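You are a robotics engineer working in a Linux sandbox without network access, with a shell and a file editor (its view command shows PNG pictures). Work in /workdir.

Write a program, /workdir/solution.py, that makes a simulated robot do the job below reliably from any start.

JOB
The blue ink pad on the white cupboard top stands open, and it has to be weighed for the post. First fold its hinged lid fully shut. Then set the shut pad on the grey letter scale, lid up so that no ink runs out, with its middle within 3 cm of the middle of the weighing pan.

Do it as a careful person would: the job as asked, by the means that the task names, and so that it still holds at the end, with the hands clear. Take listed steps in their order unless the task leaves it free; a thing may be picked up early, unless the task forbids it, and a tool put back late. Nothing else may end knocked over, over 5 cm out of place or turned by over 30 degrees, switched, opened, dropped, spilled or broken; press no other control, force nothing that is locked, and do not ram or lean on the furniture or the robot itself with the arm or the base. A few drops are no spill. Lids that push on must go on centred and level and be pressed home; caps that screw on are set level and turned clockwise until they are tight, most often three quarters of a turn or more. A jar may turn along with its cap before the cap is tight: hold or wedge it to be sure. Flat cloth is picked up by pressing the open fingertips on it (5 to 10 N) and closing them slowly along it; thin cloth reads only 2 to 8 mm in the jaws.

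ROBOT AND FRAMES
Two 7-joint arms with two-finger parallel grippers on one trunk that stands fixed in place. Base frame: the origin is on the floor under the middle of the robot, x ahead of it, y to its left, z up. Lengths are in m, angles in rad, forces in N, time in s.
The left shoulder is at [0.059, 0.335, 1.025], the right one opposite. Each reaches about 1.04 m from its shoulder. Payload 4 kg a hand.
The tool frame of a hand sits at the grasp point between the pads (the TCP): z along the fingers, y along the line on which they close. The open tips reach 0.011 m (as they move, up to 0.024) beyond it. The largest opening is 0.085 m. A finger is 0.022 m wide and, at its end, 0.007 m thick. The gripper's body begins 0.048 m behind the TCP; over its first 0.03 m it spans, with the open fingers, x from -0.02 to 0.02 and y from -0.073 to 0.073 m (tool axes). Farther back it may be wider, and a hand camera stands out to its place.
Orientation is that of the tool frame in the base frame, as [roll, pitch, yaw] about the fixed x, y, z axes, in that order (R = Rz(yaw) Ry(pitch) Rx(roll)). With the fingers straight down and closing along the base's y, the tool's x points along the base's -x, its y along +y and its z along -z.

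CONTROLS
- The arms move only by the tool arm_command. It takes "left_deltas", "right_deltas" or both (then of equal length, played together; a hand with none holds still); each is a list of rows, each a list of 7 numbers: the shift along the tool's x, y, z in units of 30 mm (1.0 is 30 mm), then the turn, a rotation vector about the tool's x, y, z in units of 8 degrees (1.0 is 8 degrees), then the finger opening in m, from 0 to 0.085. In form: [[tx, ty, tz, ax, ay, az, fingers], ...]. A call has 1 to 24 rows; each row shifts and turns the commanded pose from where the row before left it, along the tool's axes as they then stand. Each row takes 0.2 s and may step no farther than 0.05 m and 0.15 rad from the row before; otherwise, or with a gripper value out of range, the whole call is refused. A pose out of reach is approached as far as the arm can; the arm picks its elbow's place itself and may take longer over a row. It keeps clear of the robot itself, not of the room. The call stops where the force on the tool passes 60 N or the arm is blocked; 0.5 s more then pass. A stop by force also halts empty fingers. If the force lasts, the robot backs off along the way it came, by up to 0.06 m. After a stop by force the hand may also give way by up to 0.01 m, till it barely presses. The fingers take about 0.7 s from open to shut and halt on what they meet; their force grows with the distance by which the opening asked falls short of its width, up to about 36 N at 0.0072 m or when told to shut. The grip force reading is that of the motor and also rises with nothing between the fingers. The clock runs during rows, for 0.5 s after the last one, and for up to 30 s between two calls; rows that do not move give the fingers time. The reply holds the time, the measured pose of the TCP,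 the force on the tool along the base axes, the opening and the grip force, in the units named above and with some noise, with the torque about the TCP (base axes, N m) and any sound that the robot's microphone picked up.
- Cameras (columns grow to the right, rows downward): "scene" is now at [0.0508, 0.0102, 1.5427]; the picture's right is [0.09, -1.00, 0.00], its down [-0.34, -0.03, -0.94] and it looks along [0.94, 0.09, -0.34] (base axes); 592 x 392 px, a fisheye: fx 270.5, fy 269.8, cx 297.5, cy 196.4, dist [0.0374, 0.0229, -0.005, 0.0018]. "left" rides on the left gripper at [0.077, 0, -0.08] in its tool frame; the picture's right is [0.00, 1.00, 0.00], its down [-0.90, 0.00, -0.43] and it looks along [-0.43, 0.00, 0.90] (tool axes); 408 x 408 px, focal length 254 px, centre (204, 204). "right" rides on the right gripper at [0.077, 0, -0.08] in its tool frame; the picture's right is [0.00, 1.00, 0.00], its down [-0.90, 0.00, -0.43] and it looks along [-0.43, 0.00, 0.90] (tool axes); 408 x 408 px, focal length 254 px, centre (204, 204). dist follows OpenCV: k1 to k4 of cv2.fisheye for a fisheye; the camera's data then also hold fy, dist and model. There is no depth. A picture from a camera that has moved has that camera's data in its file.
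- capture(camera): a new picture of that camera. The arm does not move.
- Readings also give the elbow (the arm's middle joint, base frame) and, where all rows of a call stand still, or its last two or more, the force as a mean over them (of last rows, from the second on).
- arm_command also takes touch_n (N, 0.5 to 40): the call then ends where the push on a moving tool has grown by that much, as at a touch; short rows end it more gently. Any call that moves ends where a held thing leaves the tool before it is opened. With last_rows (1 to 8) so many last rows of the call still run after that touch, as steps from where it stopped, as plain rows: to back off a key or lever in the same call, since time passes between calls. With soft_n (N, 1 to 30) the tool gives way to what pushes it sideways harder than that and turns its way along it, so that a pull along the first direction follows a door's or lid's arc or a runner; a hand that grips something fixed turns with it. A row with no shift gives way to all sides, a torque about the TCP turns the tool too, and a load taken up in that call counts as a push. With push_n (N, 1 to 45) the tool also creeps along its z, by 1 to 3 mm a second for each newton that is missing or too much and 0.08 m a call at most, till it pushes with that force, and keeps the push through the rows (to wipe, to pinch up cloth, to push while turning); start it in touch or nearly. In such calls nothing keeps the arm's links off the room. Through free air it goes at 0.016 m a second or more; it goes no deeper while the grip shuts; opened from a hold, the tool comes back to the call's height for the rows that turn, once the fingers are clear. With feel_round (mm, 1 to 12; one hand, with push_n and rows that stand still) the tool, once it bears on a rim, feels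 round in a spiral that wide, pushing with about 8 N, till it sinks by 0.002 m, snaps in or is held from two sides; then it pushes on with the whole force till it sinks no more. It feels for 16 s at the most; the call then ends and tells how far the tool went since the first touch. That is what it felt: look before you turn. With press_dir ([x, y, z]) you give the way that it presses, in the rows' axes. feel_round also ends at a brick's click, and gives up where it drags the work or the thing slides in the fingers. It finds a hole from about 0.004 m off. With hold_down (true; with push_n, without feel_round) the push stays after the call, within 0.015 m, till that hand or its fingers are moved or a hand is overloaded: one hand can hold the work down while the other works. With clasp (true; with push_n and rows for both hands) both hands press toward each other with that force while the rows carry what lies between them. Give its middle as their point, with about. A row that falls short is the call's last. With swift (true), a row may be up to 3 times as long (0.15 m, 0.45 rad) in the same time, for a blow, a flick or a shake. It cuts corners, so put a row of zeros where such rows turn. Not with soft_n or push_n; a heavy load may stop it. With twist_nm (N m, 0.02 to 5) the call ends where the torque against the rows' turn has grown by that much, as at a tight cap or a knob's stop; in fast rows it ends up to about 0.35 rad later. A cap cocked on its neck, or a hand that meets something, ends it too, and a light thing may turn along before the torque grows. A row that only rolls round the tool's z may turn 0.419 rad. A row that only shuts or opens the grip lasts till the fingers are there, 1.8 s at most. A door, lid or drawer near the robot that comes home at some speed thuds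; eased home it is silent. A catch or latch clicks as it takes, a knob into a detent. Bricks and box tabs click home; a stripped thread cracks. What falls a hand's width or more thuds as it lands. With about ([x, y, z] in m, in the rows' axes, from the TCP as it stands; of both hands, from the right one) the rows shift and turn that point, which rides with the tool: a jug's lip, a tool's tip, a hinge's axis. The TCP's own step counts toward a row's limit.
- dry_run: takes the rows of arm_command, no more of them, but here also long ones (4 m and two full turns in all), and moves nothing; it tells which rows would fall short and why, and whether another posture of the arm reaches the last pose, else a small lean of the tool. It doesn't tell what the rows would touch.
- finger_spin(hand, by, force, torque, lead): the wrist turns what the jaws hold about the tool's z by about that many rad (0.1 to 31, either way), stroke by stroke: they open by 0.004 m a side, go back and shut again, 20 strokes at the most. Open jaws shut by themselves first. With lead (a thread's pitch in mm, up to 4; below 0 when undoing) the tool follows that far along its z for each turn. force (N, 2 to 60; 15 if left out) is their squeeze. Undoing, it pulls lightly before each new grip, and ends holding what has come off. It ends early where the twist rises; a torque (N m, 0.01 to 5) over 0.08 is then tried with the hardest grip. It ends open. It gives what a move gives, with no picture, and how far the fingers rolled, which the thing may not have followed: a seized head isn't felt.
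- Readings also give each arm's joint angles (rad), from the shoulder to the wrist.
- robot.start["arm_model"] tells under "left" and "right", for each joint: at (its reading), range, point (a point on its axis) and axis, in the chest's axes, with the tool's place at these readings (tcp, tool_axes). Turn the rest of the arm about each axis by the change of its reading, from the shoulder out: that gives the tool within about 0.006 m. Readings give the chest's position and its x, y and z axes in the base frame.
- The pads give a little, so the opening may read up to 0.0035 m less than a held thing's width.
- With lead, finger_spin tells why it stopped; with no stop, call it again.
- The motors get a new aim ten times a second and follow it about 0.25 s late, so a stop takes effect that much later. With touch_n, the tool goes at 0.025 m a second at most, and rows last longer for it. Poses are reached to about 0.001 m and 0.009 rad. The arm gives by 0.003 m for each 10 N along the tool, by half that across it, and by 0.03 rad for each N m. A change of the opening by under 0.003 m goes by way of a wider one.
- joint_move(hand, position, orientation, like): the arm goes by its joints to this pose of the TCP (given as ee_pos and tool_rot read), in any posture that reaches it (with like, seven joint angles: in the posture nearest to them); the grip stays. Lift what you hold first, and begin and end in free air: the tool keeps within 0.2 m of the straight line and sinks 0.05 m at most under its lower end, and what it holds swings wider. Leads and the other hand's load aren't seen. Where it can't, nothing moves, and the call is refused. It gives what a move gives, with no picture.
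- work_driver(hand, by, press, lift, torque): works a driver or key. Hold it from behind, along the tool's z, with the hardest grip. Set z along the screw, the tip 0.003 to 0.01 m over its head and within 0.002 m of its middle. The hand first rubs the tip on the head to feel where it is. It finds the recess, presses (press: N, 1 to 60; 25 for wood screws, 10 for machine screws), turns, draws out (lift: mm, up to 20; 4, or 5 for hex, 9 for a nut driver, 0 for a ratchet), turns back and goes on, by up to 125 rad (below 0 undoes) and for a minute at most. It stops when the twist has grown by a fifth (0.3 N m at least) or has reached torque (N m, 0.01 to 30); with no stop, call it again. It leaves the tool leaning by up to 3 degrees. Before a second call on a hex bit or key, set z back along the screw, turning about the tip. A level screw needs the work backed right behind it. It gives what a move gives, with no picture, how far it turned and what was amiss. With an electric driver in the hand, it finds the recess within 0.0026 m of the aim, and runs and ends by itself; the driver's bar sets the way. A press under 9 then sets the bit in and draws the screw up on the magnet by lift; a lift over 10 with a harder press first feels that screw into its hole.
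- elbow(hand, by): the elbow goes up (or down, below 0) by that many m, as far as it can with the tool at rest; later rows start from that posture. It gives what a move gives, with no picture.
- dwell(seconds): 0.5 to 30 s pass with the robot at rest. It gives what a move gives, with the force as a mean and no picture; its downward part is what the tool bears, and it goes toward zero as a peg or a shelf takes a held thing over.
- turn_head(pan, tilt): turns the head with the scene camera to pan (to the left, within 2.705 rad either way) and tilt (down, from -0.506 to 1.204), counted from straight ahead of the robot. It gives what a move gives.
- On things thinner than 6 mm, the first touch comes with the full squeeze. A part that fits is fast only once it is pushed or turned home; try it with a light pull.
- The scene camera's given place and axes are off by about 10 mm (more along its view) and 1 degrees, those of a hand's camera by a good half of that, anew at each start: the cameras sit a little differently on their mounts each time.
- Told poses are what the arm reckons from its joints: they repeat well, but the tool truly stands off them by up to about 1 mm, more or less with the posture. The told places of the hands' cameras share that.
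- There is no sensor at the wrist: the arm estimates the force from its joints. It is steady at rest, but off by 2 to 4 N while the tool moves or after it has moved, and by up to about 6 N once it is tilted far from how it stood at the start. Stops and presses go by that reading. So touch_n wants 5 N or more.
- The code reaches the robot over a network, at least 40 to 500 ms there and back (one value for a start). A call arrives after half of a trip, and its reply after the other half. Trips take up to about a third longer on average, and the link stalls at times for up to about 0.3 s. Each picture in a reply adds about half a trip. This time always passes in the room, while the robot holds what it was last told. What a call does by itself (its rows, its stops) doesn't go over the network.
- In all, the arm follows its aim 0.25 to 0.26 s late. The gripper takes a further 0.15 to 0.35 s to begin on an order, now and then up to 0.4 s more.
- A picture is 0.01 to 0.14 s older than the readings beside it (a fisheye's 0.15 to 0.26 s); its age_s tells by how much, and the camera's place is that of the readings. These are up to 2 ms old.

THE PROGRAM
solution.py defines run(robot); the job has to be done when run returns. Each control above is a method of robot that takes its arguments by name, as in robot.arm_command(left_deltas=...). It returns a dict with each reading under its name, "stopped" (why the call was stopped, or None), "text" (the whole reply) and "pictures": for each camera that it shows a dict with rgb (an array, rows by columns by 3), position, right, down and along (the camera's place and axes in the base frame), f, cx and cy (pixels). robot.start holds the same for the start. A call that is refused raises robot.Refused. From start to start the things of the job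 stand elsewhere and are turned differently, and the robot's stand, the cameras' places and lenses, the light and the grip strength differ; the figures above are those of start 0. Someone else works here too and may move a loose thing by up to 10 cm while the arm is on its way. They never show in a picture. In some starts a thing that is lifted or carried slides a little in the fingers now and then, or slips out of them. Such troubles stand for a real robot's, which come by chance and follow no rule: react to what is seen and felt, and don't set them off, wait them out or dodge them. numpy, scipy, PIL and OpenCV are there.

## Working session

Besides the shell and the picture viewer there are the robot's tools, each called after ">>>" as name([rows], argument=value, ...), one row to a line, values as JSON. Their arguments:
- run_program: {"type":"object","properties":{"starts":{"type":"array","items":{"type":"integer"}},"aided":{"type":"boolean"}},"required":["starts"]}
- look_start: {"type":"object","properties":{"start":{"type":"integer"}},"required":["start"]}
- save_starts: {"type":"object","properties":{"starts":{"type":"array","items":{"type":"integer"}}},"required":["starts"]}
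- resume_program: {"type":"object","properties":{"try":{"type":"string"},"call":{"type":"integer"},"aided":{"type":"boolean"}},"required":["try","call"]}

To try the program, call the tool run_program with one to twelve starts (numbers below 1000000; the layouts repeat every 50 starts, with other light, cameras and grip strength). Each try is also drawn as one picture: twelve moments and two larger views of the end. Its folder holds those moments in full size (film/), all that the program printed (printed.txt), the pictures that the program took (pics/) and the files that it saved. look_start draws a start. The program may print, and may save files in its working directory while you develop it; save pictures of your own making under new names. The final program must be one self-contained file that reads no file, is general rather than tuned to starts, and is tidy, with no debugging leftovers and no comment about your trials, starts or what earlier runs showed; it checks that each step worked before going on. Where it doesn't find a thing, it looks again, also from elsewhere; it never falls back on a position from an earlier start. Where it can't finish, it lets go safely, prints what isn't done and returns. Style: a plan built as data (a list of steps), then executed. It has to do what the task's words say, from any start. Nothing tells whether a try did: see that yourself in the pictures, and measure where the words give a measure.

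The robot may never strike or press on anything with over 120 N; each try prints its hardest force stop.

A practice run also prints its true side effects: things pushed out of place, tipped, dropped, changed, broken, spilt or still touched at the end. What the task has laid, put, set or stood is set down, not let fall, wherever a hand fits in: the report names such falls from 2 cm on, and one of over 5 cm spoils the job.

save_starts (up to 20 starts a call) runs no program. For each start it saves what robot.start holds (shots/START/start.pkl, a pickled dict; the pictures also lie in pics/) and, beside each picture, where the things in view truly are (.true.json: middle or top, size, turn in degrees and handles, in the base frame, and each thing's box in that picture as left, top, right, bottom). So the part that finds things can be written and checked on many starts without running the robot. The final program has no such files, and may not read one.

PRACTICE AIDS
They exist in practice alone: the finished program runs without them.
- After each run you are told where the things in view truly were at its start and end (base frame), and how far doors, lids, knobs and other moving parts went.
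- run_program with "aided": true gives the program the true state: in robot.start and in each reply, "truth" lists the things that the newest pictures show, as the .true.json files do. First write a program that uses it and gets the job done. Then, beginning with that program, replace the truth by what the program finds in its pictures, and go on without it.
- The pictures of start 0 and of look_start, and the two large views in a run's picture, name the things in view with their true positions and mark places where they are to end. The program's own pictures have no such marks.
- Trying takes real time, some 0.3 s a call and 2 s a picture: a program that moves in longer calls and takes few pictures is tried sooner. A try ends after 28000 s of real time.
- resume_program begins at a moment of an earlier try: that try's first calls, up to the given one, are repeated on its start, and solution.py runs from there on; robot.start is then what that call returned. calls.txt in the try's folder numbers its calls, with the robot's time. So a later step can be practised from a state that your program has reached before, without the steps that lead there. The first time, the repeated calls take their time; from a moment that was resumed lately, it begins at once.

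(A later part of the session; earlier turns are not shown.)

View /workdir/pics/dbg.png

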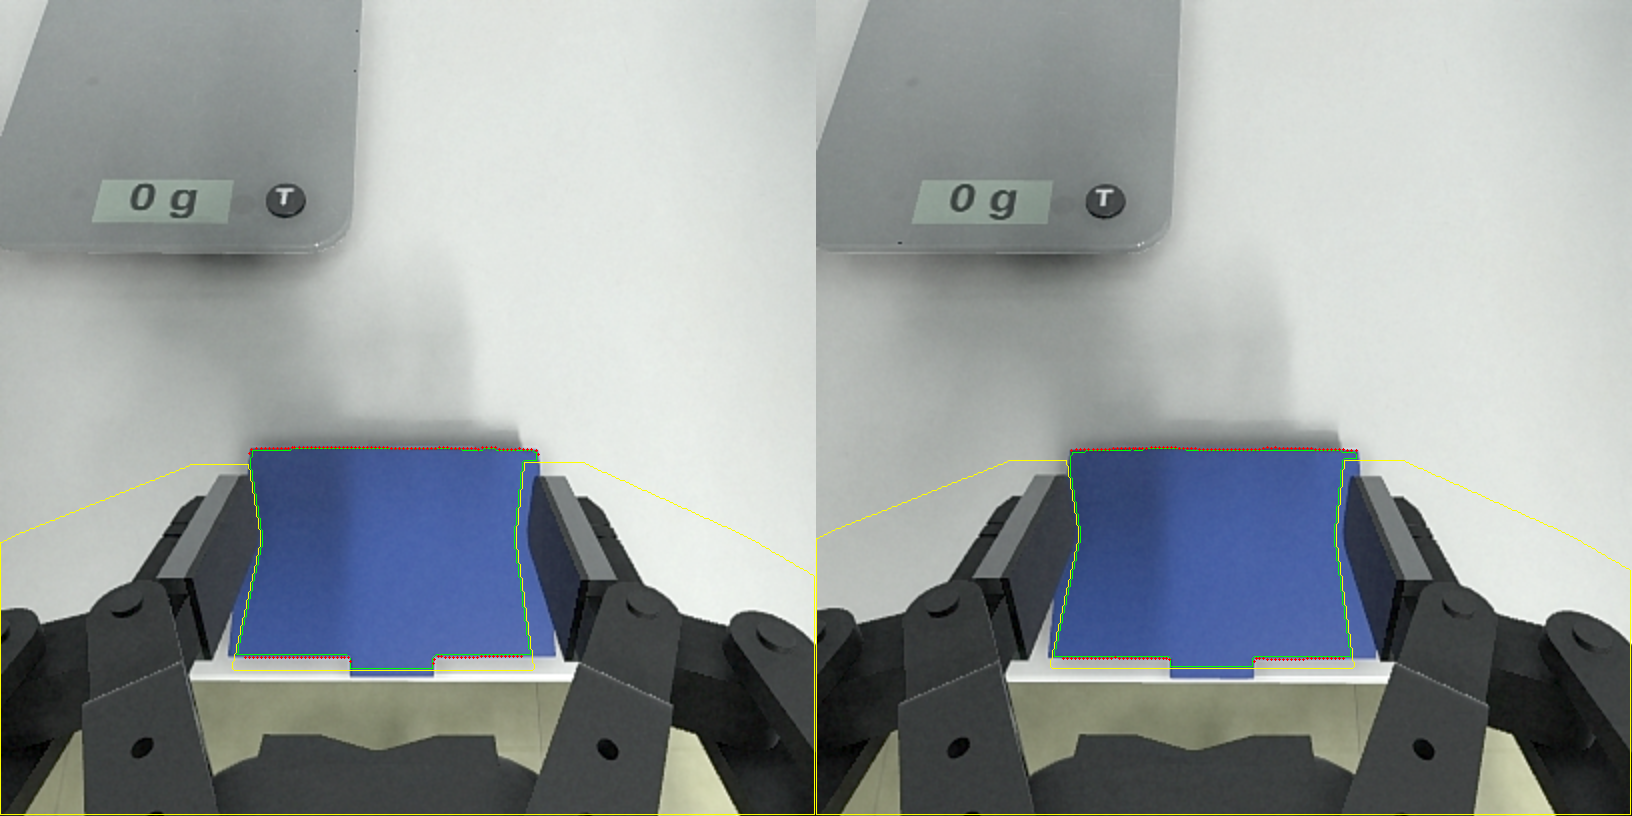

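```bash
cd /workdir; sed -n 1,480p dev/final.py
```

```text
"""Shut the ink pad's lid and set the shut pad on the letter scale.

The jaws span the pad only across its short side, and they have to be level to do so.  So one
hand folds the lid shut and, where need be, slides and turns the pad under its fingertips until
the left hand can take it by one end and carry it to the pan.  Everything is measured with the
hand cameras, which are first calibrated on their own fingers.  PLAN, at the end, lists the steps.

Lengths are in m, angles in rad, forces in N; poses are in the robot's base frame.
"""
from itertools import product
from typing import Callable, NamedTuple

import cv2
import numpy as np
from scipy import ndimage
from scipy.optimize import least_squares, minimize
from scipy.spatial.transform import Rotation


class Setback(Exception):
    """A step did not work out; the plan starts over with a fresh look."""


# ---------------------------------------------------------------- geometry

def turn_by(vector):
    return Rotation.from_rotvec(vector).as_matrix()


class Pose(NamedTuple):
    at: np.ndarray
    axes: np.ndarray

    @classmethod
    def level(cls, at, heading):
        return cls(np.array(at, float), turn_by([0, 0, heading]))

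    @property
    def heading(self):
        return np.arctan2(self.axes[1, 0], self.axes[0, 0])

    @property
    def slant(self):
        return np.arccos(min(1.0, self.axes[2, 2]))

    def place(self, points):
        return np.asarray(points) @ self.axes.T + self.at

    def local(self, points):
        return (np.asarray(points) - self.at) @ self.axes

    def __matmul__(self, other):
        return Pose(self.place(other.at), self.axes @ other.axes)

    def inverse(self):
        return Pose(self.local(np.zeros(3)), self.axes.T)

    def raised(self, by):
        return Pose(self.at + [0, 0, by], self.axes)

    def turn_to(self, other):
        return Rotation.from_matrix(self.axes.T @ other.axes).as_rotvec()

    def gap_to(self, other):
        """The distance and the angle between two poses."""
        return np.linalg.norm(other.at - self.at), np.linalg.norm(self.turn_to(other))

    def way_to(self, other, count):
        """Evenly spaced poses on the straight way, the goal included."""
        turn = self.turn_to(other)
        return [Pose(self.at + t * (other.at - self.at), self.axes @ turn_by(t * turn))
                for t in np.arange(1, count + 1) / count]


def lattice(xs, ys, zs):
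    return np.array(list(product(xs, ys, zs)), float)


def wrapped(angle):
    return (angle + np.pi) % (2 * np.pi) - np.pi


def rim(centre, half_x, half_y, radius, spacing):
    """Points on a level rectangle with round corners, and the outward normals there."""
    angles = np.linspace(0, 2 * np.pi, 256, endpoint=False) + np.pi / 256
    ring = np.column_stack([np.cos(angles), np.sin(angles)])
    line = np.sign(ring) * [half_x - radius, half_y - radius] + radius * ring
    line, ring = np.vstack([line, line[:1]]), np.vstack([ring, ring[:1]])
    run = np.r_[0, np.cumsum(np.linalg.norm(np.diff(line, axis=0), axis=1))]
    marks = np.linspace(0, run[-1], int(run[-1] / spacing), endpoint=False)
    points, normals = (np.column_stack([np.interp(marks, run, column) for column in table.T]
                                       + [0 * marks]) for table in (line, ring))
    return points + [*centre, 0], normals


# ---------------------------------------------------------------- the things and the hand

# The pad's frame: origin in the middle of its underside, x from the lid's tab to the hinge.
PAD_HALF_X, PAD_HALF_Y, PAD_TOP = 0.036, 0.055, 0.016
PAD_TRAY = lattice((-0.0345, 0.035), (-0.0543, 0.0543), (0, 0.011))
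PAD_LID = lattice((-0.0357, 0.0364), (-PAD_HALF_Y, PAD_HALF_Y), (0.012, PAD_TOP))
PAD_TAB = lattice((-0.0417, -0.03), (-0.014, 0.014), (0.015, PAD_TOP))
PAD_HINGE = np.array([0.037, 0, 0.0113])
PAD_RIM = np.vstack([rim((0, 0), PAD_HALF_X, PAD_HALF_Y, 0.001, 0.012)[0], PAD_LID[::2], PAD_TAB[:4:2]])
PAD_RIM[:, 2] = PAD_TOP / 2

# The scale's frame: origin in the middle of its top, x from the display to the back.
SCALE_HALF, SCALE_HEIGHT = np.array([0.11, 0.085]), 0.018
PAN_MIDDLE, TARE_BUTTON = np.array([0.018, 0, 0]), np.array([-0.086, -0.055, 0])
# Its edges: the body and the button are darker than what is round them, the display is brighter.
SCALE_EDGES = [(rim((0, 0), *SCALE_HALF, 0.02, 0.006), 1),
               (rim((-0.086, 0), 0.0125, 0.031, 0.001, 0.0035), -1),
               (rim(TARE_BUTTON[:2], 0.009, 0.009, 0.009, 0.004), 1)]
SCALE_POINTS = np.vstack([points for (points, _), _ in SCALE_EDGES])
SCALE_NORMALS = np.vstack([sign * normals for (_, normals), sign in SCALE_EDGES])
SCALE_DISPLAY = np.concatenate([np.full(len(points), sign < 0) for (points, _), sign in SCALE_EDGES])

OPEN, FINGER_HALF_WIDTH = 0.085, 0.011


def tip_reach(opening):
    """How far the fingertips stand beyond the TCP; the fingers swing on links of 57 mm."""
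    return np.sqrt(0.057 ** 2 - (opening / 2 - 0.005) ** 2) - 0.032


def fingertips_at(point, bearing, tilt, opening):
    """The tool pose with the fingertips' lower edges at a point and the camera on the upper side.

    The fingers point down and lean by `tilt` toward `bearing`.
    """
    axes = Rotation.from_euler("xyz", [np.pi, -tilt, bearing]).as_matrix()
    return Pose(point - axes @ [-FINGER_HALF_WIDTH, 0, tip_reach(opening)], axes)


def finger_edges(opening):
    """Points on edges of the wide open fingers, and directions with the brighter side to the right."""
    y = opening / 2
    edges = [((-0.011, y, 0.005), (-0.011, y, -0.024), 16),
             ((0.006, y, 0.011), (-0.006, y, 0.011), 8),
             ((0.011, y + 0.0015, -0.024), (0.011, y + 0.0015, 0.004), 16),
             ((0.011, y + 0.0065, -0.0265), (0.011, y + 0.003, -0.0265), 4),
             ((0.0095, y + 0.006, 0.0095), (0.0095, y + 0.0015, 0.0095), 4)]
    points = np.vstack([np.linspace(a, b, count) for a, b, count in edges])
    ways = np.vstack([np.tile(np.subtract(b, a), (count, 1)) for a, b, count in edges])
    return np.vstack([points, points * [1, -1, 1]]), np.vstack([ways, ways * [-1, 1, -1]])


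def hand_underside(opening):
    """Points, in the tool frame, on the parts of the hand that come lowest."""
    y, z = opening / 2, tip_reach(opening)
    half = np.vstack([lattice((-0.011,), (y, y + 0.008), (z, z - 0.012, z - 0.025)),
                      lattice((0.011,), (y, y + 0.008), (z,)),
                      lattice((-0.02,), (y + 0.005, y + 0.025), (-0.03,)),
                      lattice((-0.02,), (0.01, 0.03, 0.05, 0.073), (-0.048, -0.078)),
                      lattice((-0.04,), (0.01, 0.035), (-0.1, -0.13))])
    return np.vstack([half, half * [1, -1, 1]])


def hand_blocks(opening):
    """Convex blocks, in the tool frame, that cover what a hand camera sees of its own hand."""
    y, z = opening / 2, tip_reach(opening)
    finger = np.vstack([lattice((-0.011, 0.011), (y, y + 0.012), (z, z - 0.038)),
                        lattice((-0.02, 0.02), (0.03, 0.08), (-0.05,)),
                        lattice((0.018,), (y + 0.03,), (z - 0.035,))])
    return [finger, finger * [1, -1, 1], lattice((-0.02, 0.022), (-0.08, 0.08), (-0.048, -0.07))]


# ---------------------------------------------------------------- pictures

# Maps cover the space before the robot; their columns run along x, their rows along y.
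CELL = 0.003
MAP_POINTS = np.stack(np.broadcast_arrays(*np.meshgrid(np.arange(0.35, 1.25, CELL),
                                                       np.arange(-0.75, 0.75, CELL)), 0), axis=-1)


def cells_of(points):
    return (points[..., :2] - MAP_POINTS[0, 0, :2]) / CELL


def sample(image, points):
    return ndimage.map_coordinates(image, [points[..., 1], points[..., 0]], order=1, mode="nearest")


def edge_field(grey, blur, faint):
    """Directions of rising brightness, near unit length wherever an edge is more than faint."""
    log = np.log(grey + 0.08)
    field = np.stack([ndimage.gaussian_filter(log, blur, order=order) for order in ((0, 1), (1, 0))])
    return field / (np.hypot(*field) + faint)


def snap_to_edges(image, points, normals, reach):
    """The steepest rise near each point along its normal, and the values before and after it."""
    steps = np.arange(-reach, reach + 0.01, 0.25)
    profile = sample(image, points[:, None] + steps[:, None] * normals[:, None])
    slope = np.gradient(profile, axis=1)
    weight = np.maximum(slope - 0.5 * slope.max(1, keepdims=True), 0) + 1e-9
    return points + normals * (weight @ steps / weight.sum(1))[:, None], profile[:, 0], profile[:, -1]


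def right_of(ways):
    return np.column_stack([-ways[:, 1], ways[:, 0]]) / (np.linalg.norm(ways, axis=1)[:, None] + 1e-9)


def hull(points):
    return points[cv2.convexHull(points.astype(np.float32), returnPoints=False)[:, 0]]


def grown(mask, by):
    return cv2.dilate(mask.astype(np.uint8), np.ones((2 * by + 1,) * 2, np.uint8)) > 0


def shrunk(mask, by):
    return ~grown(~mask, by)


class View:
    """A hand camera's picture, with colours relative to the white cupboard top."""

    MOUNT_SPREAD = np.array([0.004, 0.004, 0.009, 0.007, 0.007, 0.007])

    def __init__(self, picture, tool, opening, mount_error=None):
        rgb = np.asarray(picture["rgb"], np.float32)
        grey = rgb.mean(2)
        pale = (grey >= np.percentile(grey, 60)) & (np.ptp(rgb, axis=2) < 0.3 * grey)
        white = np.median(rgb[pale], axis=0) if pale.any() else np.full(3, grey.mean() + 1)
        self.rgb = cv2.GaussianBlur(rgb / white, (0, 0), 0.8)
        self.focal, self.centre = picture["f"], np.array([picture["cx"], picture["cy"]]) - 0.5
        self.told = Pose(np.array(picture["position"]),
                         np.column_stack([picture[axis] for axis in ("right", "down", "along")]))
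        self.mount_error = self.calibrate(tool, opening) if mount_error is None else mount_error
        self.camera = self.corrected(self.mount_error)
        self.hand = grown(self.cover([tool.place(block) for block in hand_blocks(opening)]), 2)
        blue = self.rgb[..., 2] > 1.45 * self.rgb[..., :2].max(2) + 0.03
        self.blue = shrunk(grown(blue, 2), 2) & ~self.hand

    def corrected(self, mount_error):
        return self.told @ Pose(mount_error[:3], turn_by(mount_error[3:]))

    def project(self, points, camera=None):
        local = (camera or self.camera).local(points)
        return self.centre + self.focal * local[..., :2] / np.maximum(local[..., 2:], 0.01)

    def inside(self, pixels, margin=4):
        return ((pixels > margin) & (pixels < np.array(self.rgb.shape[1::-1]) - 1 - margin)).all(-1)

    def shows(self, points):
        """Which points lie in the picture and are not behind the hand."""
        pixels = self.project(points)
        return self.inside(pixels) & (sample(self.hand.astype(np.float32), pixels) == 0)

    def from_above(self, height):
        """The picture as a map of a level plane, and the cells that neither hand nor pad hides."""
        points = MAP_POINTS + [0, 0, height]
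        pixels = self.project(points)
        rgb = np.stack([sample(self.rgb[..., i], pixels) for i in range(3)], axis=-1)
        return rgb, self.shows(points) & (sample(grown(self.blue, 3).astype(np.float32), pixels) == 0)

    def point_at_height(self, pixel, height):
        ray = self.camera.axes @ [*(pixel - self.centre), self.focal]
        return self.camera.at + ray * (height - self.camera.at[2]) / ray[2]

    def cover(self, blocks):
        """The pixels that convex blocks cover."""
        mask = np.zeros(self.rgb.shape[:2], np.uint8)
        for block in blocks:
            cv2.fillConvexPoly(mask, np.round(hull(self.project(block))).astype(np.int32), 1)
        return mask > 0

    def calibrate(self, tool, opening):
        """How the camera sits off its told place, from where the open fingers show."""
        points, ways = finger_edges(opening)
        points, ahead = tool.place(points), tool.place(points + 0.01 * ways)
        normals = right_of(self.project(ahead, self.told) - self.project(points, self.told))
        bright = self.rgb.max(2)
        field = edge_field(bright, 2, 0.03)
        across, along = np.arange(-0.015, 0.0151, 0.001), np.arange(-0.03, 0.031, 0.002)
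        shifts = lattice(across, across, along)
        pixels = self.project(points - (shifts @ self.told.axes.T)[:, None], self.told)
        score = sum(sample(field[i], pixels) @ normals[:, i] for i in (0, 1))
        error = np.r_[shifts[score.argmax()], 0, 0, 0]
        for reach in (4, 2.5):
            pixels = self.project(points, self.corrected(error))
            found, dark, light = snap_to_edges(bright, pixels, normals, reach)
            good = (light > 1.25 * dark) & self.inside(pixels)

            def misfit(trial):
                offsets = ((self.project(points, self.corrected(trial)) - found) * normals).sum(1)
                return np.r_[offsets[good], 0.7 * trial / self.MOUNT_SPREAD]

            error = least_squares(misfit, error, loss="soft_l1", f_scale=0.7, x_scale=self.MOUNT_SPREAD).x
        if np.sum(np.abs(misfit(error)[:-6]) < 1.5) < 0.6 * len(points):
            raise Setback("a hand camera does not show its fingers clearly")
        return error

    def blue_outlines(self):
        """For each blue patch, largest first: its middle and the points where it borders on paler things."""
        contours = cv2.findContours(self.blue.astype(np.uint8), cv2.RETR_EXTERNAL, cv2.CHAIN_APPROX_NONE)[0]
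        near_hand = grown(self.hand, 3)
        for contour in sorted(contours, key=cv2.contourArea, reverse=True):
            if cv2.contourArea(contour) < 300:
                break
            line = contour[:, 0]
            normals = right_of(np.roll(line, -3, 0) - np.roll(line, 3, 0))
            found, dark, light = snap_to_edges(self.rgb[..., 0], line, normals, 3)
            good = (light - dark > 0.15) & self.inside(line) & ~near_hand[line[:, 1], line[:, 0]]
            if good.sum() > 50:
                yield line.mean(0), found[good][::2]


# ---------------------------------------------------------------- finding the pad

WORST_FIT = 1.2     # pixels
LEAST_SLANT = 0.07  # a pad that leans on the scale slants by twice this at least


class Pad(NamedTuple):
    pose: Pose
    lid: float = 0.0

    @property
    def lid_pose(self):
        return self.pose @ Pose(PAD_HINGE, turn_by([0, self.lid, 0]))

    def blocks(self):
        return [self.pose.place(PAD_TRAY)] + [self.lid_pose.place(part - PAD_HINGE) for part in (PAD_LID, PAD_TAB)]


def outline_misfit(view, outline, pad):
    """The signed distance, in pixels, of each outline point from the pad's silhouette."""
    distances = []
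    for block in pad.blocks():
        corners = hull(view.project(block))
        normals = -right_of(np.roll(corners, -1, 0) - corners)
        distances.append((outline @ normals.T - (corners * normals).sum(1)).max(1))
    return np.min(distances, 0)


def fit_pad(view, outline, guess, shut):
    """Fit the pad to an outline, either shut and at any slant, or level with its lid at any angle.

    Returns the misfit in pixels and the pad.
    """
    def build(v):
        if shut:
            return Pad(Pose(guess.pose.at + v[:3], guess.pose.axes @ turn_by(v[3:])))
        return Pad(Pose.level(guess.pose.at + v[:3], guess.pose.heading + v[3]), guess.lid + v[4])

    spread = np.array([0.03] * 3 + [0.3] * (3 if shut else 2))
    fit = least_squares(lambda v: np.r_[outline_misfit(view, outline, build(v)), v / spread],
                        0 * spread, loss="soft_l1", x_scale=spread, max_nfev=40, ftol=1e-4)
    pad = build(fit.x)
    covered = view.cover(pad.blocks()) & ~view.hand
    if (pad.lid < -0.1 or pad.pose.slant > 1 or np.linalg.norm(fit.x[:3]) > 0.1
            or np.sum(view.blue & covered) <= 0.75 * covered.sum()
            or view.shows(pad.pose.place(PAD_RIM)).mean() < 0.6):
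        return np.inf, pad
    misfit = np.sqrt(np.mean(np.minimum(fit.fun[:len(outline)] ** 2, 9)))
    return misfit + (0 if shut else 0.1), pad


def best_pad(trials):
    """The best fit among trials of (view, outline, guess), or None if none is good."""
    fits = [fit_pad(*trial, shut) for trial in trials for shut in {False, trial[2].lid == 0}]
    _, pad = min(fits + [(WORST_FIT, None)], key=lambda fit: fit[0])
    if pad and pad.pose.slant < LEAST_SLANT:
        return pad._replace(pose=Pose.level(pad.pose.at, pad.pose.heading))
    return pad


def search_pad(views, height):
    """Find the pad anywhere on a surface of roughly this height."""
    return best_pad((view, outline, Pad(Pose.level(view.point_at_height(middle, height), heading), lid))
                    for view in views for middle, outline in view.blue_outlines()
                    for heading in np.arange(8) * np.pi / 4 for lid in (0.0, 1.6))


def track_pad(view, last):
    """Find the pad near where it is expected."""
    guesses = [last, Pad(last.pose), Pad(last.pose @ Pose.level([0, 0, 0], np.pi))]
    return best_pad((view, outline, guess) for _, outline in view.blue_outlines() for guess in guesses)


# ---------------------------------------------------------------- finding the scale and the free room

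def find_scale(views, height, last=None):
    """The scale's pose on a surface of this height, or None.  With `last`, it looks only near there."""
    field, count = 0, 0
    for view in views:
        rgb, seen = view.from_above(height + SCALE_HEIGHT)
        seen = shrunk(seen, 2)
        green = ndimage.gaussian_filter(rgb[..., 1] - rgb[..., ::2].mean(2), 0.7)
        field, count = field + seen * edge_field(rgb.mean(2) + 8 * np.maximum(green - 0.02, 0), 1, 0.03), count + seen
    field = (field / np.maximum(count, 1)).astype(np.float32)

    def build(v):
        return Pose.level([v[0], v[1], height + SCALE_HEIGHT], v[2])

    def match(pose, edges=slice(None)):
        cells, normals = cells_of(pose.place(SCALE_POINTS[edges])), SCALE_NORMALS[edges] @ pose.axes.T
        return np.mean(sum(sample(field[i], cells) * normals[:, i] for i in (0, 1)))

    def best_place(heading):
        axes, radius = turn_by([0, 0, heading]), int(np.linalg.norm(SCALE_HALF) / CELL) + 1
        columns, rows = np.round((SCALE_POINTS @ axes.T)[:, :2] / CELL).astype(int).T + radius
        kernel = np.zeros((2 * radius + 1, 2 * radius + 1, 3), np.float32)
        kernel[rows, columns] = SCALE_NORMALS @ axes.T
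        score = sum(cv2.filter2D(field[i], -1, kernel[..., i], borderType=cv2.BORDER_CONSTANT) for i in (0, 1))
        return build([*MAP_POINTS.reshape(-1, 3)[score.argmax(), :2], heading])

    guess = last or max(map(best_place, np.radians(np.arange(0, 360, 3))), key=match)
    start = np.r_[guess.at[:2], guess.heading]
    simplex = start + np.vstack([np.zeros(3), np.diag([CELL, CELL, 0.03])])
    scale = build(minimize(lambda v: -match(build(v)), start, method="Nelder-Mead",
                           options={"initial_simplex": simplex}).x)
    return scale if min(match(scale), match(scale, SCALE_DISPLAY)) > 0.35 else None


class Room:
    """What is free on the cupboard top.  Strongly warm colours are things, mildly warm ones the floor."""

    THING_HEIGHT = 0.095

    def __init__(self, views, height, scale):
        def warmth(rgb):
            return ndimage.gaussian_filter((rgb[..., :2].max(2) - rgb[..., 2]) / (rgb.mean(2) + 0.05), 0.7)

        def distance_to(mask):
            return CELL * (ndimage.distance_transform_edt(~mask) - ndimage.distance_transform_edt(mask) - 1)

        thing, floor, known = True, False, False
        for view in views:
            rgb, seen = view.from_above(height + 0.02)
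            thing, known = thing & (~seen | (warmth(rgb) > 0.3)), known | seen
            rgb, seen = view.from_above(height)
            floor = floor | grown(shrunk(seen & (np.abs(warmth(rgb) - 0.19) < 0.11), 4), 4)
        nearest = tuple(ndimage.distance_transform_edt(~known, return_distances=False, return_indices=True))
        border = np.pad(np.zeros(np.subtract(known.shape, 2), bool), 1, constant_values=True)
        self.height, self.scale = height, scale
        self.to_things = distance_to(grown(shrunk(thing[nearest], 1), 2) | border)
        self.to_floor = distance_to(floor[nearest] | border)

    def clearance(self, points):
        """The least level distance of points from anything that they do not pass over."""
        local = self.scale.local(points)
        beside, above = np.abs(local[:, :2]) - SCALE_HALF, local[:, 2]
        to_scale = np.linalg.norm(np.maximum(beside, 0), axis=1) + np.minimum(beside.max(1), 0)
        to_button = np.linalg.norm(local[:, :2] - TARE_BUTTON[:2], axis=1) - 0.009
        to_things = sample(self.to_things, cells_of(points))
        return np.r_[to_scale[above < 0], to_button[above < 0.035],
                     to_things[points[:, 2] < self.height + self.THING_HEIGHT], 1].min()

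    def footing(self, pad):
        """How far the pad's middle is from the cupboard's edge."""
        return sample(self.to_floor, cells_of(pad.at[None]))[0]


# ---------------------------------------------------------------- the arms

class Pace(NamedTuple):
    shift: float
    turn: float


BRISK, STEADY, GENTLE = Pace(0.03, 0.12), Pace(0.012, 0.06), Pace(0.005, 0.06)


class Arm:
    """One arm with its hand and camera."""

    def __init__(self, robot, hand):
        self.robot, self.hand, self.side = robot, hand, 1 if hand == "left" else -1
        model = robot.start["arm_model"][hand]
        shoulder, elbow, wrist = (np.array(model["point"][joint]) for joint in (1, 3, 5))
        self.shoulder = shoulder + robot.start["chest position"]
        self.length = np.linalg.norm(elbow - shoulder) + np.linalg.norm(wrist - elbow)
        self.hand_length = np.linalg.norm(model["tcp"] - wrist)
        self.reading, self.opening, self.mount_error = robot.start, OPEN, None
        self.rest = self.station(0.55, 0.36, 1.1)

    @property
```

```bash
cd /workdir; sed -n 480,1000p dev/final.py; cat dev/tail.py; cat dev/mk.sh
```

```text
    @property
    def tool(self):
        axes = Rotation.from_euler("xyz", self.reading[f"{self.hand}_tool_rot"]).as_matrix()
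        return Pose(np.array(self.reading[f"{self.hand}_ee_pos"]), axes)

    @property
    def width(self):
        return self.reading[f"{self.hand}_gripper_width"]

    @property
    def resting(self):
        distance, angle = self.tool.gap_to(self.rest)
        return distance < 0.02 and angle < 0.1

    def station(self, ahead, aside, height):
        """A pose on the arm's own side from which the camera looks straight down."""
        return fingertips_at(np.array([ahead, self.side * aside, height]), 0, 0.49, OPEN)

    def bearing(self, point):
        return np.arctan2(*(point - self.shoulder)[1::-1])

    def strain(self, tool):
        """By how much, in m, a tool pose lies beyond the easy reach."""
        stretch = np.linalg.norm(tool.at - self.hand_length * tool.axes[:, 2] - self.shoulder)
        swing = abs(wrapped(tool.heading - self.bearing(tool.at)))
        return max(0, stretch - self.length + 0.02) + 0.2 * max(0, swing - 1.5)

    def follow(self, goals, pace, wait=0, **guards):
        """Move through poses and wait some rows.  Tells whether something stopped the move."""
        rows, pose = [], self.tool
        for goal in goals:
            for ahead in pose.way_to(goal, 1 + int(max(np.divide(pose.gap_to(goal), pace)))):
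                rows.append([*(pose.local(ahead.at) / 0.03), *np.degrees(pose.turn_to(ahead) / 8), self.opening])
                pose = ahead
        rows = np.array(rows + [[0] * 6 + [self.opening]] * wait).tolist()
        for first in range(0, len(rows), 24):
            self.reading = self.robot.arm_command(**{f"{self.hand}_deltas": rows[first:first + 24]}, **guards)
            if self.reading["stopped"]:
                return True
        return False

    def go(self, goal, pace=BRISK):
        """Move through free air, correcting what the first move leaves over."""
        for _ in range(3):
            distance, angle = self.tool.gap_to(goal)
            if distance < 0.0015 and angle < 0.015:
                return
            self.follow([goal], pace)
            if np.linalg.norm(self.reading[f"{self.hand}_contact_force"]) > 25:
                raise Setback(f"the {self.hand} hand met something on its way")
        distance, angle = self.tool.gap_to(goal)
        if distance > 0.005 or angle > 0.05:
            raise Setback(f"the {self.hand} hand did not get where it was sent")

    def feel_toward(self, goal):
        """Move until the goal or a light touch; returns the distance that is left."""
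        self.follow([goal], GENTLE, touch_n=6)
        return self.tool.gap_to(goal)[0]

    def set_fingers(self, opening):
        self.opening = opening
        self.follow([], GENTLE, wait=3)

    def rise_to(self, height):
        self.go(self.tool.raised(max(0, height - self.tool.at[2])))

    def go_to_rest(self):
        if self.tool.gap_to(self.rest)[1] > 2.5:
            self.reading = self.robot.joint_move(
                hand=self.hand, position=self.rest.at.tolist(),
                orientation=Rotation.from_matrix(self.rest.axes).as_euler("xyz").tolist())
        self.go(self.rest)

    def look(self):
        picture = self.robot.capture(camera=self.hand)["pictures"][self.hand]
        view = View(picture, self.tool, self.width, self.mount_error)
        self.mount_error = view.mount_error
        return view


# ---------------------------------------------------------------- choosing the moves

SAFE_HEIGHT, CARRY_HEIGHT = 0.14, 0.038
CLEARANCE, FOOTING = 0.01, 0.04
TILTS = np.radians([45, 52, 59, 66, 35, 25])
FOLD_OPENING, PRESS_OPENING, PAD_WIDTH = 0.01, 0.07, 0.072
# In the pad's frame: the jaws on its long sides near either end, just clear of the surface.
GRIPS = [fingertips_at(np.array([0, -0.038 * end, 0.003]), end * np.pi / 2, np.pi / 4, PAD_WIDTH)
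         for end in (1, -1)]


def trouble(room, arm, tools, opening, spare=0.0):
    """By how much, in m, tool poses are out of reach or bring the hand too near to things."""
    underside = hand_underside(opening)
    clearance = room.clearance(np.vstack([tool.place(underside) for tool in tools]))
    return max(map(arm.strain, tools)) + max(0, CLEARANCE + spare - clearance)


def pad_trouble(room, poses, excused=None):
    """By how much the pad comes too near to things or the edge, beyond what it does at `excused`."""
    def shortfalls(poses):
        clearance = room.clearance(np.vstack([pose.place(PAD_RIM) for pose in poses]))
        return np.maximum(0, [CLEARANCE - clearance, FOOTING - min(map(room.footing, poses))])

    return np.maximum(0, shortfalls(poses) - (shortfalls([excused]) if excused else 0)).sum()


def choose_grip(room, arm, pad, spare=0.0):
    """The least trouble with which the arm can take the pad, and the tool pose for it."""
    def rated(tool):
        farther = tool._replace(at=tool.at + 2 * spare * turn_by([0, 0, arm.bearing(tool.at)])[:, 0])
        return trouble(room, arm, [tool], OPEN, spare) + arm.strain(farther.raised(0.11)), tool

    return min((rated(pad @ grip) for grip in GRIPS), key=lambda option: option[0])


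def choose_press(room, arm, poses):
    """The least trouble with which the arm can keep two fingertips on the lid, and their pose on it."""
    presses = (fingertips_at(np.array([0, 0, PAD_TOP]), side, tilt, PRESS_OPENING)
               for tilt in TILTS for side in (0, np.pi))
    return min(((trouble(room, arm, [pose @ press for pose in poses], PRESS_OPENING), press)
                for press in presses), key=lambda option: option[0])


def choose_sweep(room, arm, pad):
    """Tool poses that hook the fingertips behind the lid's tab and draw it down round the hinge."""
    hook = pad.lid_pose.place([[-0.1, 0, 0.022], [-0.074, 0, 0.022]])
    arc = [Pad(pad.pose, lid).lid_pose.place([-0.068, 0, 0]) for lid in np.linspace(pad.lid + 0.17, 0.35, 8)]
    sweeps = ([fingertips_at(point, pad.pose.heading, tilt, FOLD_OPENING) for point in [*hook, *arc]]
              for tilt in TILTS)
    return min(sweeps, key=lambda sweep: max(map(arm.strain, sweep)) + trouble(room, arm, sweep[-1:], FOLD_OPENING))


def cheapest(options, trouble_of):
    """Of (effort, option) pairs, the option for which effort and heavily weighted trouble are least."""
    least, best = np.inf, None
    for effort, option in sorted(options, key=lambda pair: pair[0]):
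        if effort >= least:
            break
        cost = effort + 30 * trouble_of(option, (least - effort) / 30)
        if cost < least:
            least, best = cost, option
    return best


def choose_slide(room, slider, carrier, pad):
    """Poses of the pad on a shift and then a turn, after which the carrier can take it with ease."""
    start = Pose.level([*pad.at[:2], room.height] if pad.slant > LEAST_SLANT else pad.at, pad.heading)

    def way_to(goal):
        shifted = Pose(goal.at, start.axes)
        return start.way_to(shifted, 8) + shifted.way_to(goal, 3)

    def trouble_of(goal, limit):
        total = pad_trouble(room, [goal]) + choose_grip(room, carrier, goal, 0.013)[0]
        if total < limit:
            total += 3 * pad_trouble(room, way_to(goal), start)
        if total < limit:
            total += 3 * choose_press(room, slider, way_to(goal))[0]
        return total

    moves = lattice(np.arange(-10, 3) * 0.02, np.arange(-6, 11) * 0.02, np.radians(np.arange(-45, 61, 15)))
    return way_to(cheapest([(np.hypot(x, y) + 0.15 * abs(turn), Pose.level(start.at + [x, y, 0], start.heading + turn))
                            for x, y, turn in moves], trouble_of))


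def choose_route(room, arm, pad, grip):
    """Poses of the carried pad up to above the pan, round things and the scale's button."""
    pan = room.scale.place(PAN_MIDDLE)
    height, heading = room.height + CARRY_HEIGHT, (pad @ grip).heading
    start = Pose.level([*pad.at[:2], height], pad.heading)

    def way_over(corners):
        return start.way_to(corners[0], 10) + corners[0].way_to(corners[1], 10)

    def trouble_of(corners, limit):
        total = pad_trouble(room, way_over(corners), start)
        if total < limit:
            total += trouble(room, arm, [pose @ grip for pose in way_over(corners)], PAD_WIDTH)
        return total

    options = []
    for swing in (-0.2, 0, 0.2, -0.5, -0.8):
        turn = wrapped(arm.bearing(pan) + swing - heading)
        goal = Pose.level([*pan[:2], height], start.heading + turn)
        for aside, share in product(lattice(*[np.arange(-4, 5) * 0.04] * 2, [0]), (0.5, 0, 1)):
            corner = Pose.level((start.at + goal.at) / 2 + aside, start.heading + share * turn)
            length = start.gap_to(corner)[0] + corner.gap_to(goal)[0]
            options.append((length + 0.05 * (np.linalg.norm(aside) + abs(swing + 0.2) + abs(share - 0.5)), (corner, goal)))
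    return cheapest(options, trouble_of)


# ---------------------------------------------------------------- the job and its steps

class Job:
    """The arms and all that is known about the things."""

    def __init__(self, robot):
        self.arms = [Arm(robot, "left"), Arm(robot, "right")]
        self.height = None      # of the cupboard top, once it is measured
        self.pressed = False    # the lid has been pressed home
        self.grip = None        # the tool's pose in the pad's frame while it is held
        self.trail = []         # tool poses since the pad was picked up
        self.pad = self.room = None
        self.views = []         # since the last survey began
        self.pan_checked = False

    @property
    def carrier(self):
        """The left arm, unless the pan is out of its reach."""
        pan = self.room.scale.place(PAN_MIDDLE)
        return min(self.arms, key=lambda arm: arm.strain(fingertips_at(pan, arm.bearing(pan), TILTS[0], OPEN)) > 0.03)

    @property
    def nearer(self):
        return min(self.arms, key=lambda arm: np.linalg.norm(self.pad.pose.at - arm.shoulder))

    @property
    def off_pan(self):
        return self.room.scale.local(self.pad.pose.at) - PAN_MIDDLE

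    def is_surveyed(self):
        return self.room is not None

    def is_folded(self):
        return self.pad.lid < 0.3

    def is_shut(self):
        return self.pressed and self.pad.lid < 0.04

    def is_in_reach(self):
        return choose_grip(self.room, self.carrier, self.pad.pose)[0] == 0

    def is_pan_checked(self):
        return self.pan_checked

    def is_held(self):
        return self.grip is not None

    def is_over_pan(self):
        return self.is_held() and np.linalg.norm(self.off_pan[:2]) < 0.01

    def is_on_pan(self):
        return (not self.is_held() and self.is_shut() and self.pad.pose.slant < LEAST_SLANT
                and np.linalg.norm(self.off_pan[:2]) < 0.018 and abs(self.off_pan[2]) < 0.008)

    def hands_are_clear(self):
        return all(arm.resting for arm in self.arms)

    def bring(self, arm, tool):
        """Move an arm over all things to a pose, with the other arm out of the way."""
        for other in self.arms:
            if other is not arm and not other.resting:
                other.rise_to(self.pad.pose.at[2] + SAFE_HEIGHT)
                other.go_to_rest()
        above = self.pad.pose.at[2] + SAFE_HEIGHT
        arm.rise_to(above)
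        arm.go(tool.raised(max(0, above - tool.at[2])))
        arm.go(tool)

    def see_pad(self, arm, leeway=0.012):
        """Measure the pad anew.  It has to be within `leeway` of where it is expected."""
        view = arm.look()
        pad = track_pad(view, self.pad)
        if pad is None or self.pad.pose.gap_to(pad.pose)[0] > leeway:
            raise Setback("the pad is not where it was expected")
        self.pad = pad
        return view

    def face(self, arm, point, height):
        """Aim a hand's camera at a point from a little before and above it."""
        bearing = arm.bearing(point)
        spot = Pose.level(point, bearing).place([-0.5 * height, 0, height - 0.015])
        arm.opening = OPEN
        self.bring(arm, fingertips_at(spot, bearing, TILTS[0], OPEN))

    def inspect(self, arm, height=SAFE_HEIGHT):
        """Look at the pad and its surroundings."""
        self.face(arm, self.pad.pose.at, height)
        self.views.append(self.see_pad(arm, 0.1))
        if self.room:
            self.room = Room(self.views, self.height, self.room.scale)

    def see_scale(self, view):
        scale = find_scale([view], self.height, self.room.scale)
        if scale is None:
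            raise Setback("the scale is not where it was expected")
        self.room.scale = scale

    def see_held_pad(self):
        arm = self.carrier
        if abs(arm.width - PAD_WIDTH) > 0.005:
            self.grip = None
            raise Setback("the pad slipped out of the fingers")
        self.pad = Pad(arm.tool @ self.grip.inverse())
        self.see_pad(arm, 0.03)
        self.grip = self.pad.pose.inverse() @ arm.tool

    def let_go(self):
        """Put a held pad back where it was taken up, open the fingers and lift the hands."""
        if self.is_held() and abs(self.carrier.width - PAD_WIDTH) < 0.005:
            if not self.carrier.follow(self.trail[:0:-1], STEADY):
                self.carrier.feel_toward(self.trail[0])
        self.grip = None
        for arm in self.arms:
            if self.pad and arm.tool.at[2] < self.pad.pose.at[2] + SAFE_HEIGHT:
                if arm.opening == 0:
                    arm.set_fingers(OPEN)
                arm.rise_to(self.pad.pose.at[2] + SAFE_HEIGHT)
            arm.opening = OPEN
        self.room, self.pan_checked = None, False


# Where the hands look from: ahead, aside, height.  The last ones serve if something is not found.
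STATIONS = [(0.6, 0.17, 1.15), (0.71, 0.17, 1.15), (0.68, 0.36, 1.2), (0.52, 0.14, 1.25), (0.78, 0.14, 1.1)]
USUAL_HEIGHT = 0.8


def survey(job):
    """Look over the cupboard top with both hands, then at the pad from closer by."""
    job.views = []
    for arm in job.arms:
        if arm.mount_error is None:
            arm.go_to_rest()
    for number, station in enumerate(STATIONS):
        for arm in job.arms:
            if number > 1:
                arm.go_to_rest()
        for arm in job.arms:
            arm.go(arm.station(*station))
            job.views.append(arm.look())
        pad = search_pad(job.views, job.height or USUAL_HEIGHT) if number else None
        if pad is None:
            continue
        job.pad = pad
        if job.height is None:
            job.inspect(job.nearer, 0.24)
        job.inspect(job.nearer)
        job.height = job.height or job.pad.pose.at[2]
        scale = find_scale(job.views, job.height)
        if scale:
            job.room = Room(job.views, job.height, scale)
            return
    raise Setback("the pad or the scale is nowhere to be seen")


def fold_lid(job):
    arm, job.pressed = job.nearer, False
    above, *sweep = choose_sweep(job.room, arm, job.pad)
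    arm.opening = FOLD_OPENING
    arm.go(above.raised(0.02))
    arm.go(above)
    if arm.follow(sweep, GENTLE, touch_n=10):
        raise Setback("the fingers met something firmer than the lid")
    job.inspect(arm)


def touch_lid(job, arm, press):
    """Lower two fingertips until they bear on the shut lid."""
    arm.opening = PRESS_OPENING
    job.bring(arm, (job.pad.pose @ press).raised(0.05))
    job.see_pad(arm)
    tool = job.pad.pose @ press
    arm.go(tool.raised(0.012), STEADY)
    if abs(arm.feel_toward(tool.raised(-0.01)) - 0.008) > 0.005:
        raise Setback("the fingers did not meet the lid at its shut height")


def press_lid(job):
    arm = job.nearer
    touch_lid(job, arm, choose_press(job.room, arm, [job.pad.pose])[1])
    job.pressed = True
    job.inspect(arm)


def slide_pad(job):
    for _ in range(3):
        arm = job.nearer
        way = choose_slide(job.room, arm, job.carrier, job.pad.pose)
        press = choose_press(job.room, arm, way)[1]
        touch_lid(job, arm, press)
        sunk = arm.tool.at[2] - (way[0] @ press).at[2]
        arm.follow([(pose @ press).raised(sunk) for pose in way], STEADY,
                   push_n=12, press_dir=(-arm.tool.axes[2]).tolist())
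        job.pad = Pad(way[-1])
        job.inspect(arm)
        if job.is_in_reach():
            return


def check_pan(job):
    job.face(job.carrier, job.room.scale.place(PAN_MIDDLE), 0.2)
    job.see_scale(job.carrier.look())
    job.pan_checked = True


def pick_up(job):
    arm = job.carrier

    def tool():
        shortfall, pose = choose_grip(job.room, arm, job.pad.pose)
        if shortfall > 0.007:
            raise Setback("the hand has no room at the pad")
        return pose

    arm.opening = OPEN
    job.bring(arm, tool().raised(0.11))
    job.see_pad(arm)
    arm.go(tool().raised(0.03), STEADY)
    job.see_pad(arm)
    arm.go(tool().raised(0.02), STEADY)
    if arm.feel_toward(tool()) > 0.005:
        raise Setback("the fingers met something on their way down")
    job.see_pad(arm, 0.008)
    arm.set_fingers(0)
    job.grip, job.trail = job.pad.pose.inverse() @ arm.tool, [arm.tool]
    job.see_held_pad()
    carry_to(job, Pose.level([*job.pad.pose.at[:2], job.height + CARRY_HEIGHT], job.pad.pose.heading))
    if job.pad.pose.at[2] < job.height + CARRY_HEIGHT - 0.015:
        raise Setback("the pad did not come up with the hand")


def carry_to(job, pose):
    arm = job.carrier
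    stopped = arm.follow([pose @ job.grip], STEADY)
    job.trail.append(arm.tool)
    job.see_held_pad()
    if stopped:
        raise Setback("the hand was stopped on its way")


def carry(job):
    """Carry the pad in short legs, levelling it anew after each."""
    for corner in choose_route(job.room, job.carrier, job.pad.pose, job.grip):
        for pose in job.pad.pose.way_to(corner, 1 + int(job.pad.pose.gap_to(corner)[0] / 0.1)):
            carry_to(job, Pose.level([*pose.at[:2], corner.at[2]], pose.heading))


def set_down(job):
    arm = job.carrier
    goal = Pose.level(job.room.scale.place(PAN_MIDDLE), job.pad.pose.heading)
    if not 0.001 < arm.feel_toward(goal.raised(-0.008) @ job.grip) < 0.014:
        raise Setback("the pad did not meet the pan at its height")
    arm.set_fingers(OPEN)
    job.pad, job.grip = Pad(goal), None
    arm.go(arm.tool.raised(0.03), STEADY)
    job.inspect(arm, 0.2)
    job.see_scale(job.views[-1])


def clear_hands(job):
    for arm in job.arms:
        arm.go_to_rest()


class Step(NamedTuple):
    name: str
    act: Callable
    checks: tuple   # the step is done as soon as one of these holds


PLAN = [
    Step("find the pad and the scale", survey, (Job.is_surveyed,)),
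    Step("fold the lid down", fold_lid, (Job.is_folded,)),
    Step("press the lid fully shut", press_lid, (Job.is_shut,)),
    Step("slide the pad to where it can be taken", slide_pad, (Job.is_on_pan, Job.is_in_reach)),
    Step("measure the pan from close by", check_pan, (Job.is_pan_checked,)),
    Step("pick the pad up", pick_up, (Job.is_on_pan, Job.is_held)),
    Step("carry the pad over the pan", carry, (Job.is_on_pan, Job.is_over_pan)),
    Step("set the pad on the middle of the pan", set_down, (Job.is_on_pan,)),
    Step("move the hands clear", clear_hands, (Job.hands_are_clear,)),
]
ROUNDS = 10


def run(robot):
    job, left = Job(robot), list(PLAN)
    for _ in range(ROUNDS):
        left = list(PLAN)
        try:
            while left:
                step = left[0]
                if not any(check(job) for check in step.checks):
                    step.act(job)
                    if not any(check(job) for check in step.checks):
                        raise Setback("the check afterwards failed")
                left.pop(0)
            print("Done: the pad is shut and lies %.0f mm from the middle of the pan."
                  % (1000 * np.linalg.norm(job.off_pan[:2])))
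            return
        except (Setback, robot.Refused) as setback:
            print(f"Could not {left[0].name}: {setback}.")
        try:
            job.let_go()
        except (Setback, robot.Refused) as setback:
            print(f"Could not draw back: {setback}.")
    print("Not done: " + "; ".join(step.name for step in left) + ".")


# ================================================================ DEBUG (not part of the final program)
import pickle as _pickle, time as _time
np.set_printoptions(precision=4, suppress=True, linewidth=200)
_LOG = open("log.txt", "w"); _SHOTS = []; _TAG = ["start"]; _CLOCK = [0]
def _log(*a):
    print("%6.1f" % _CLOCK[0], *a, file=_LOG, flush=True)
def _pad(p):
    return None if p is None else "%s hd %.1f slant %.1f lid %.1f" % (p.pose.at, np.degrees(p.pose.heading), np.degrees(p.pose.slant), np.degrees(p.lid))
def _look(self):
    cap = self.robot.capture(camera=self.hand); picture = cap["pictures"][self.hand]
    _SHOTS.append(dict(tag=_TAG[0], cam=self.hand, pic={k: (np.array(v) if k == "rgb" else v) for k, v in dict(picture).items()}, truth=cap.get("truth"),
                       read={k: v for k, v in self.reading.items() if k != "pictures"}))
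    _pickle.dump(_SHOTS, open("shots.pkl", "wb"))
    view = View(picture, self.tool, self.width, self.mount_error)
    if self.mount_error is None: _log("mount", self.hand, view.mount_error)
    self.mount_error = view.mount_error
    t = {x["name"]: x for x in cap.get("truth") or []}
    _log("look", len(_SHOTS) - 1, self.hand, *([("truth", t["ink pad"]["centre"], t["ink pad"]["yaw"] + 90, t["ink pad"]["tilt"], t.get("ink pad lid", {}).get("now"))] if "ink pad" in t else []))
    return view
Arm.look = _look
_follow = Arm.follow
def _follow2(self, goals, pace, wait=0, **g):
    r = _follow(self, goals, pace, wait, **g); R = self.reading; h = self.hand; _CLOCK[0] = R["clock"]
    _log("   move", h, np.array(R[h + "_ee_pos"]), "err %.1fmm %.3f" % tuple(np.multiply(self.tool.gap_to(goals[-1]), (1000, 1))) if goals else "", "F", R[h + "_contact_force"], "w", R[h + "_gripper_width"], "q", np.round(R[h + "_joint angles"], 1), {k: v for k, v in g.items() if k != "press_dir"} or "", (R["stopped"] or "")[:90],
         *[l for l in R["text"].split("\n") if "sound" in l or "hear" in l or "microph" in l])
    return r
Arm.follow = _follow2
def _wrap(name, show):
    f = globals()[name]
    def g(*a, **k):
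        t0 = _time.process_time(); r = f(*a, **k); _log(" ", name, show(r), "%.1fs" % (_time.process_time() - t0)); return r
    globals()[name] = g
_FITS = []; _fit = fit_pad
def fit_pad(*a):
    r = _fit(*a); _FITS.append(r[0]); return r
def _padfit(p):
    m = min(_FITS + [9]); _FITS.clear(); return "%s fit %.2f" % (_pad(p), m)
_wrap("search_pad", _padfit); _wrap("track_pad", _padfit)
_wrap("find_scale", lambda s: s and (s.place(PAN_MIDDLE), float(round(np.degrees(s.heading), 1))))
_wrap("choose_slide", lambda w: (w[-1].at, round(np.degrees(w[-1].heading))))
_wrap("choose_route", lambda w: [(p.at, round(np.degrees(p.heading))) for p in w])
_wrap("choose_sweep", lambda w: round(np.degrees(np.pi - w[0].slant)))
def _step(step):
    def act(job):
        _TAG[0] = step.act.__name__; _log("STEP", step.name)
        try: step.act(job)
        except Exception as e: _log("SETBACK", repr(e)); raise
    return step._replace(act=act)
PLAN = [_step(s) for s in PLAN]
#!/bin/sh
# usage: mk.sh [extra tails...]
cd /workdir; cat dev/final.py "$@" > solution.py; python3 -c "import ast;ast.parse(open('solution.py').read())"; wc -l solution.py
```

```bash
cd /workdir; ls; ls dev; cat dev/sum.py; ls runs 2>/dev/null | tail -5
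```

```text
__pycache__
dev
mont.py
pics
runs
shots
solution.py
start0
tab.py
aided_v1.py
base.py
c.py
data.py
dbg.py
e1.py
e2.py
e2d.py
f.py
final.py
finald.py
g.py
global.pkl
h.py
j.py
mk.sh
o.py
o2.py
p1.py
sum.py
t1.py
t2.py
t3.py
t4.py
t5.py
tail.py
view.py
z.py
z2.py
import sys,glob,re
for d in sorted(glob.glob('runs/%s_*'%sys.argv[1]),key=lambda d:int(d.split('start')[1])):
    try: L=open(d+'/log.txt').read().split('\n')
    except FileNotFoundError: print(d,'no log'); continue
    fits=[float(m.group(1)) for l in L for m in [re.search(r'fit ([\d.]+)',l)] if m and 'None' not in l]
    steps=''.join({'find':'S','fold':'F','press':'P','slide':'l','measure':'m','pick':'K','carry':'C','set':'D','move':'.'}[l.split('STEP ')[1].split()[0]] if 'STEP' in l else '!' if 'SETBACK' in l else '~' if 'choose_slide' in l else '' for l in L)
    F=max(sum(float(x)**2 for x in m.group(1).split(','))**.5 for l in L for m in [re.search(r' F \[([^\]]*)\]',l)] if m)
    cpu=max(float(m.group(1)) for l in L for m in [re.search(r' ([\d.]+)s$',l)] if m)
    print(d,steps,'maxfit %.2f'%max(fits+[0]),'maxF %.0f'%F,'cpu',cpu,[l.split('Setback')[-1][2:50] for l in L if 'SETBACK' in l])
012_start80
012_start81
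012_start82
012_start86
012_start87
```

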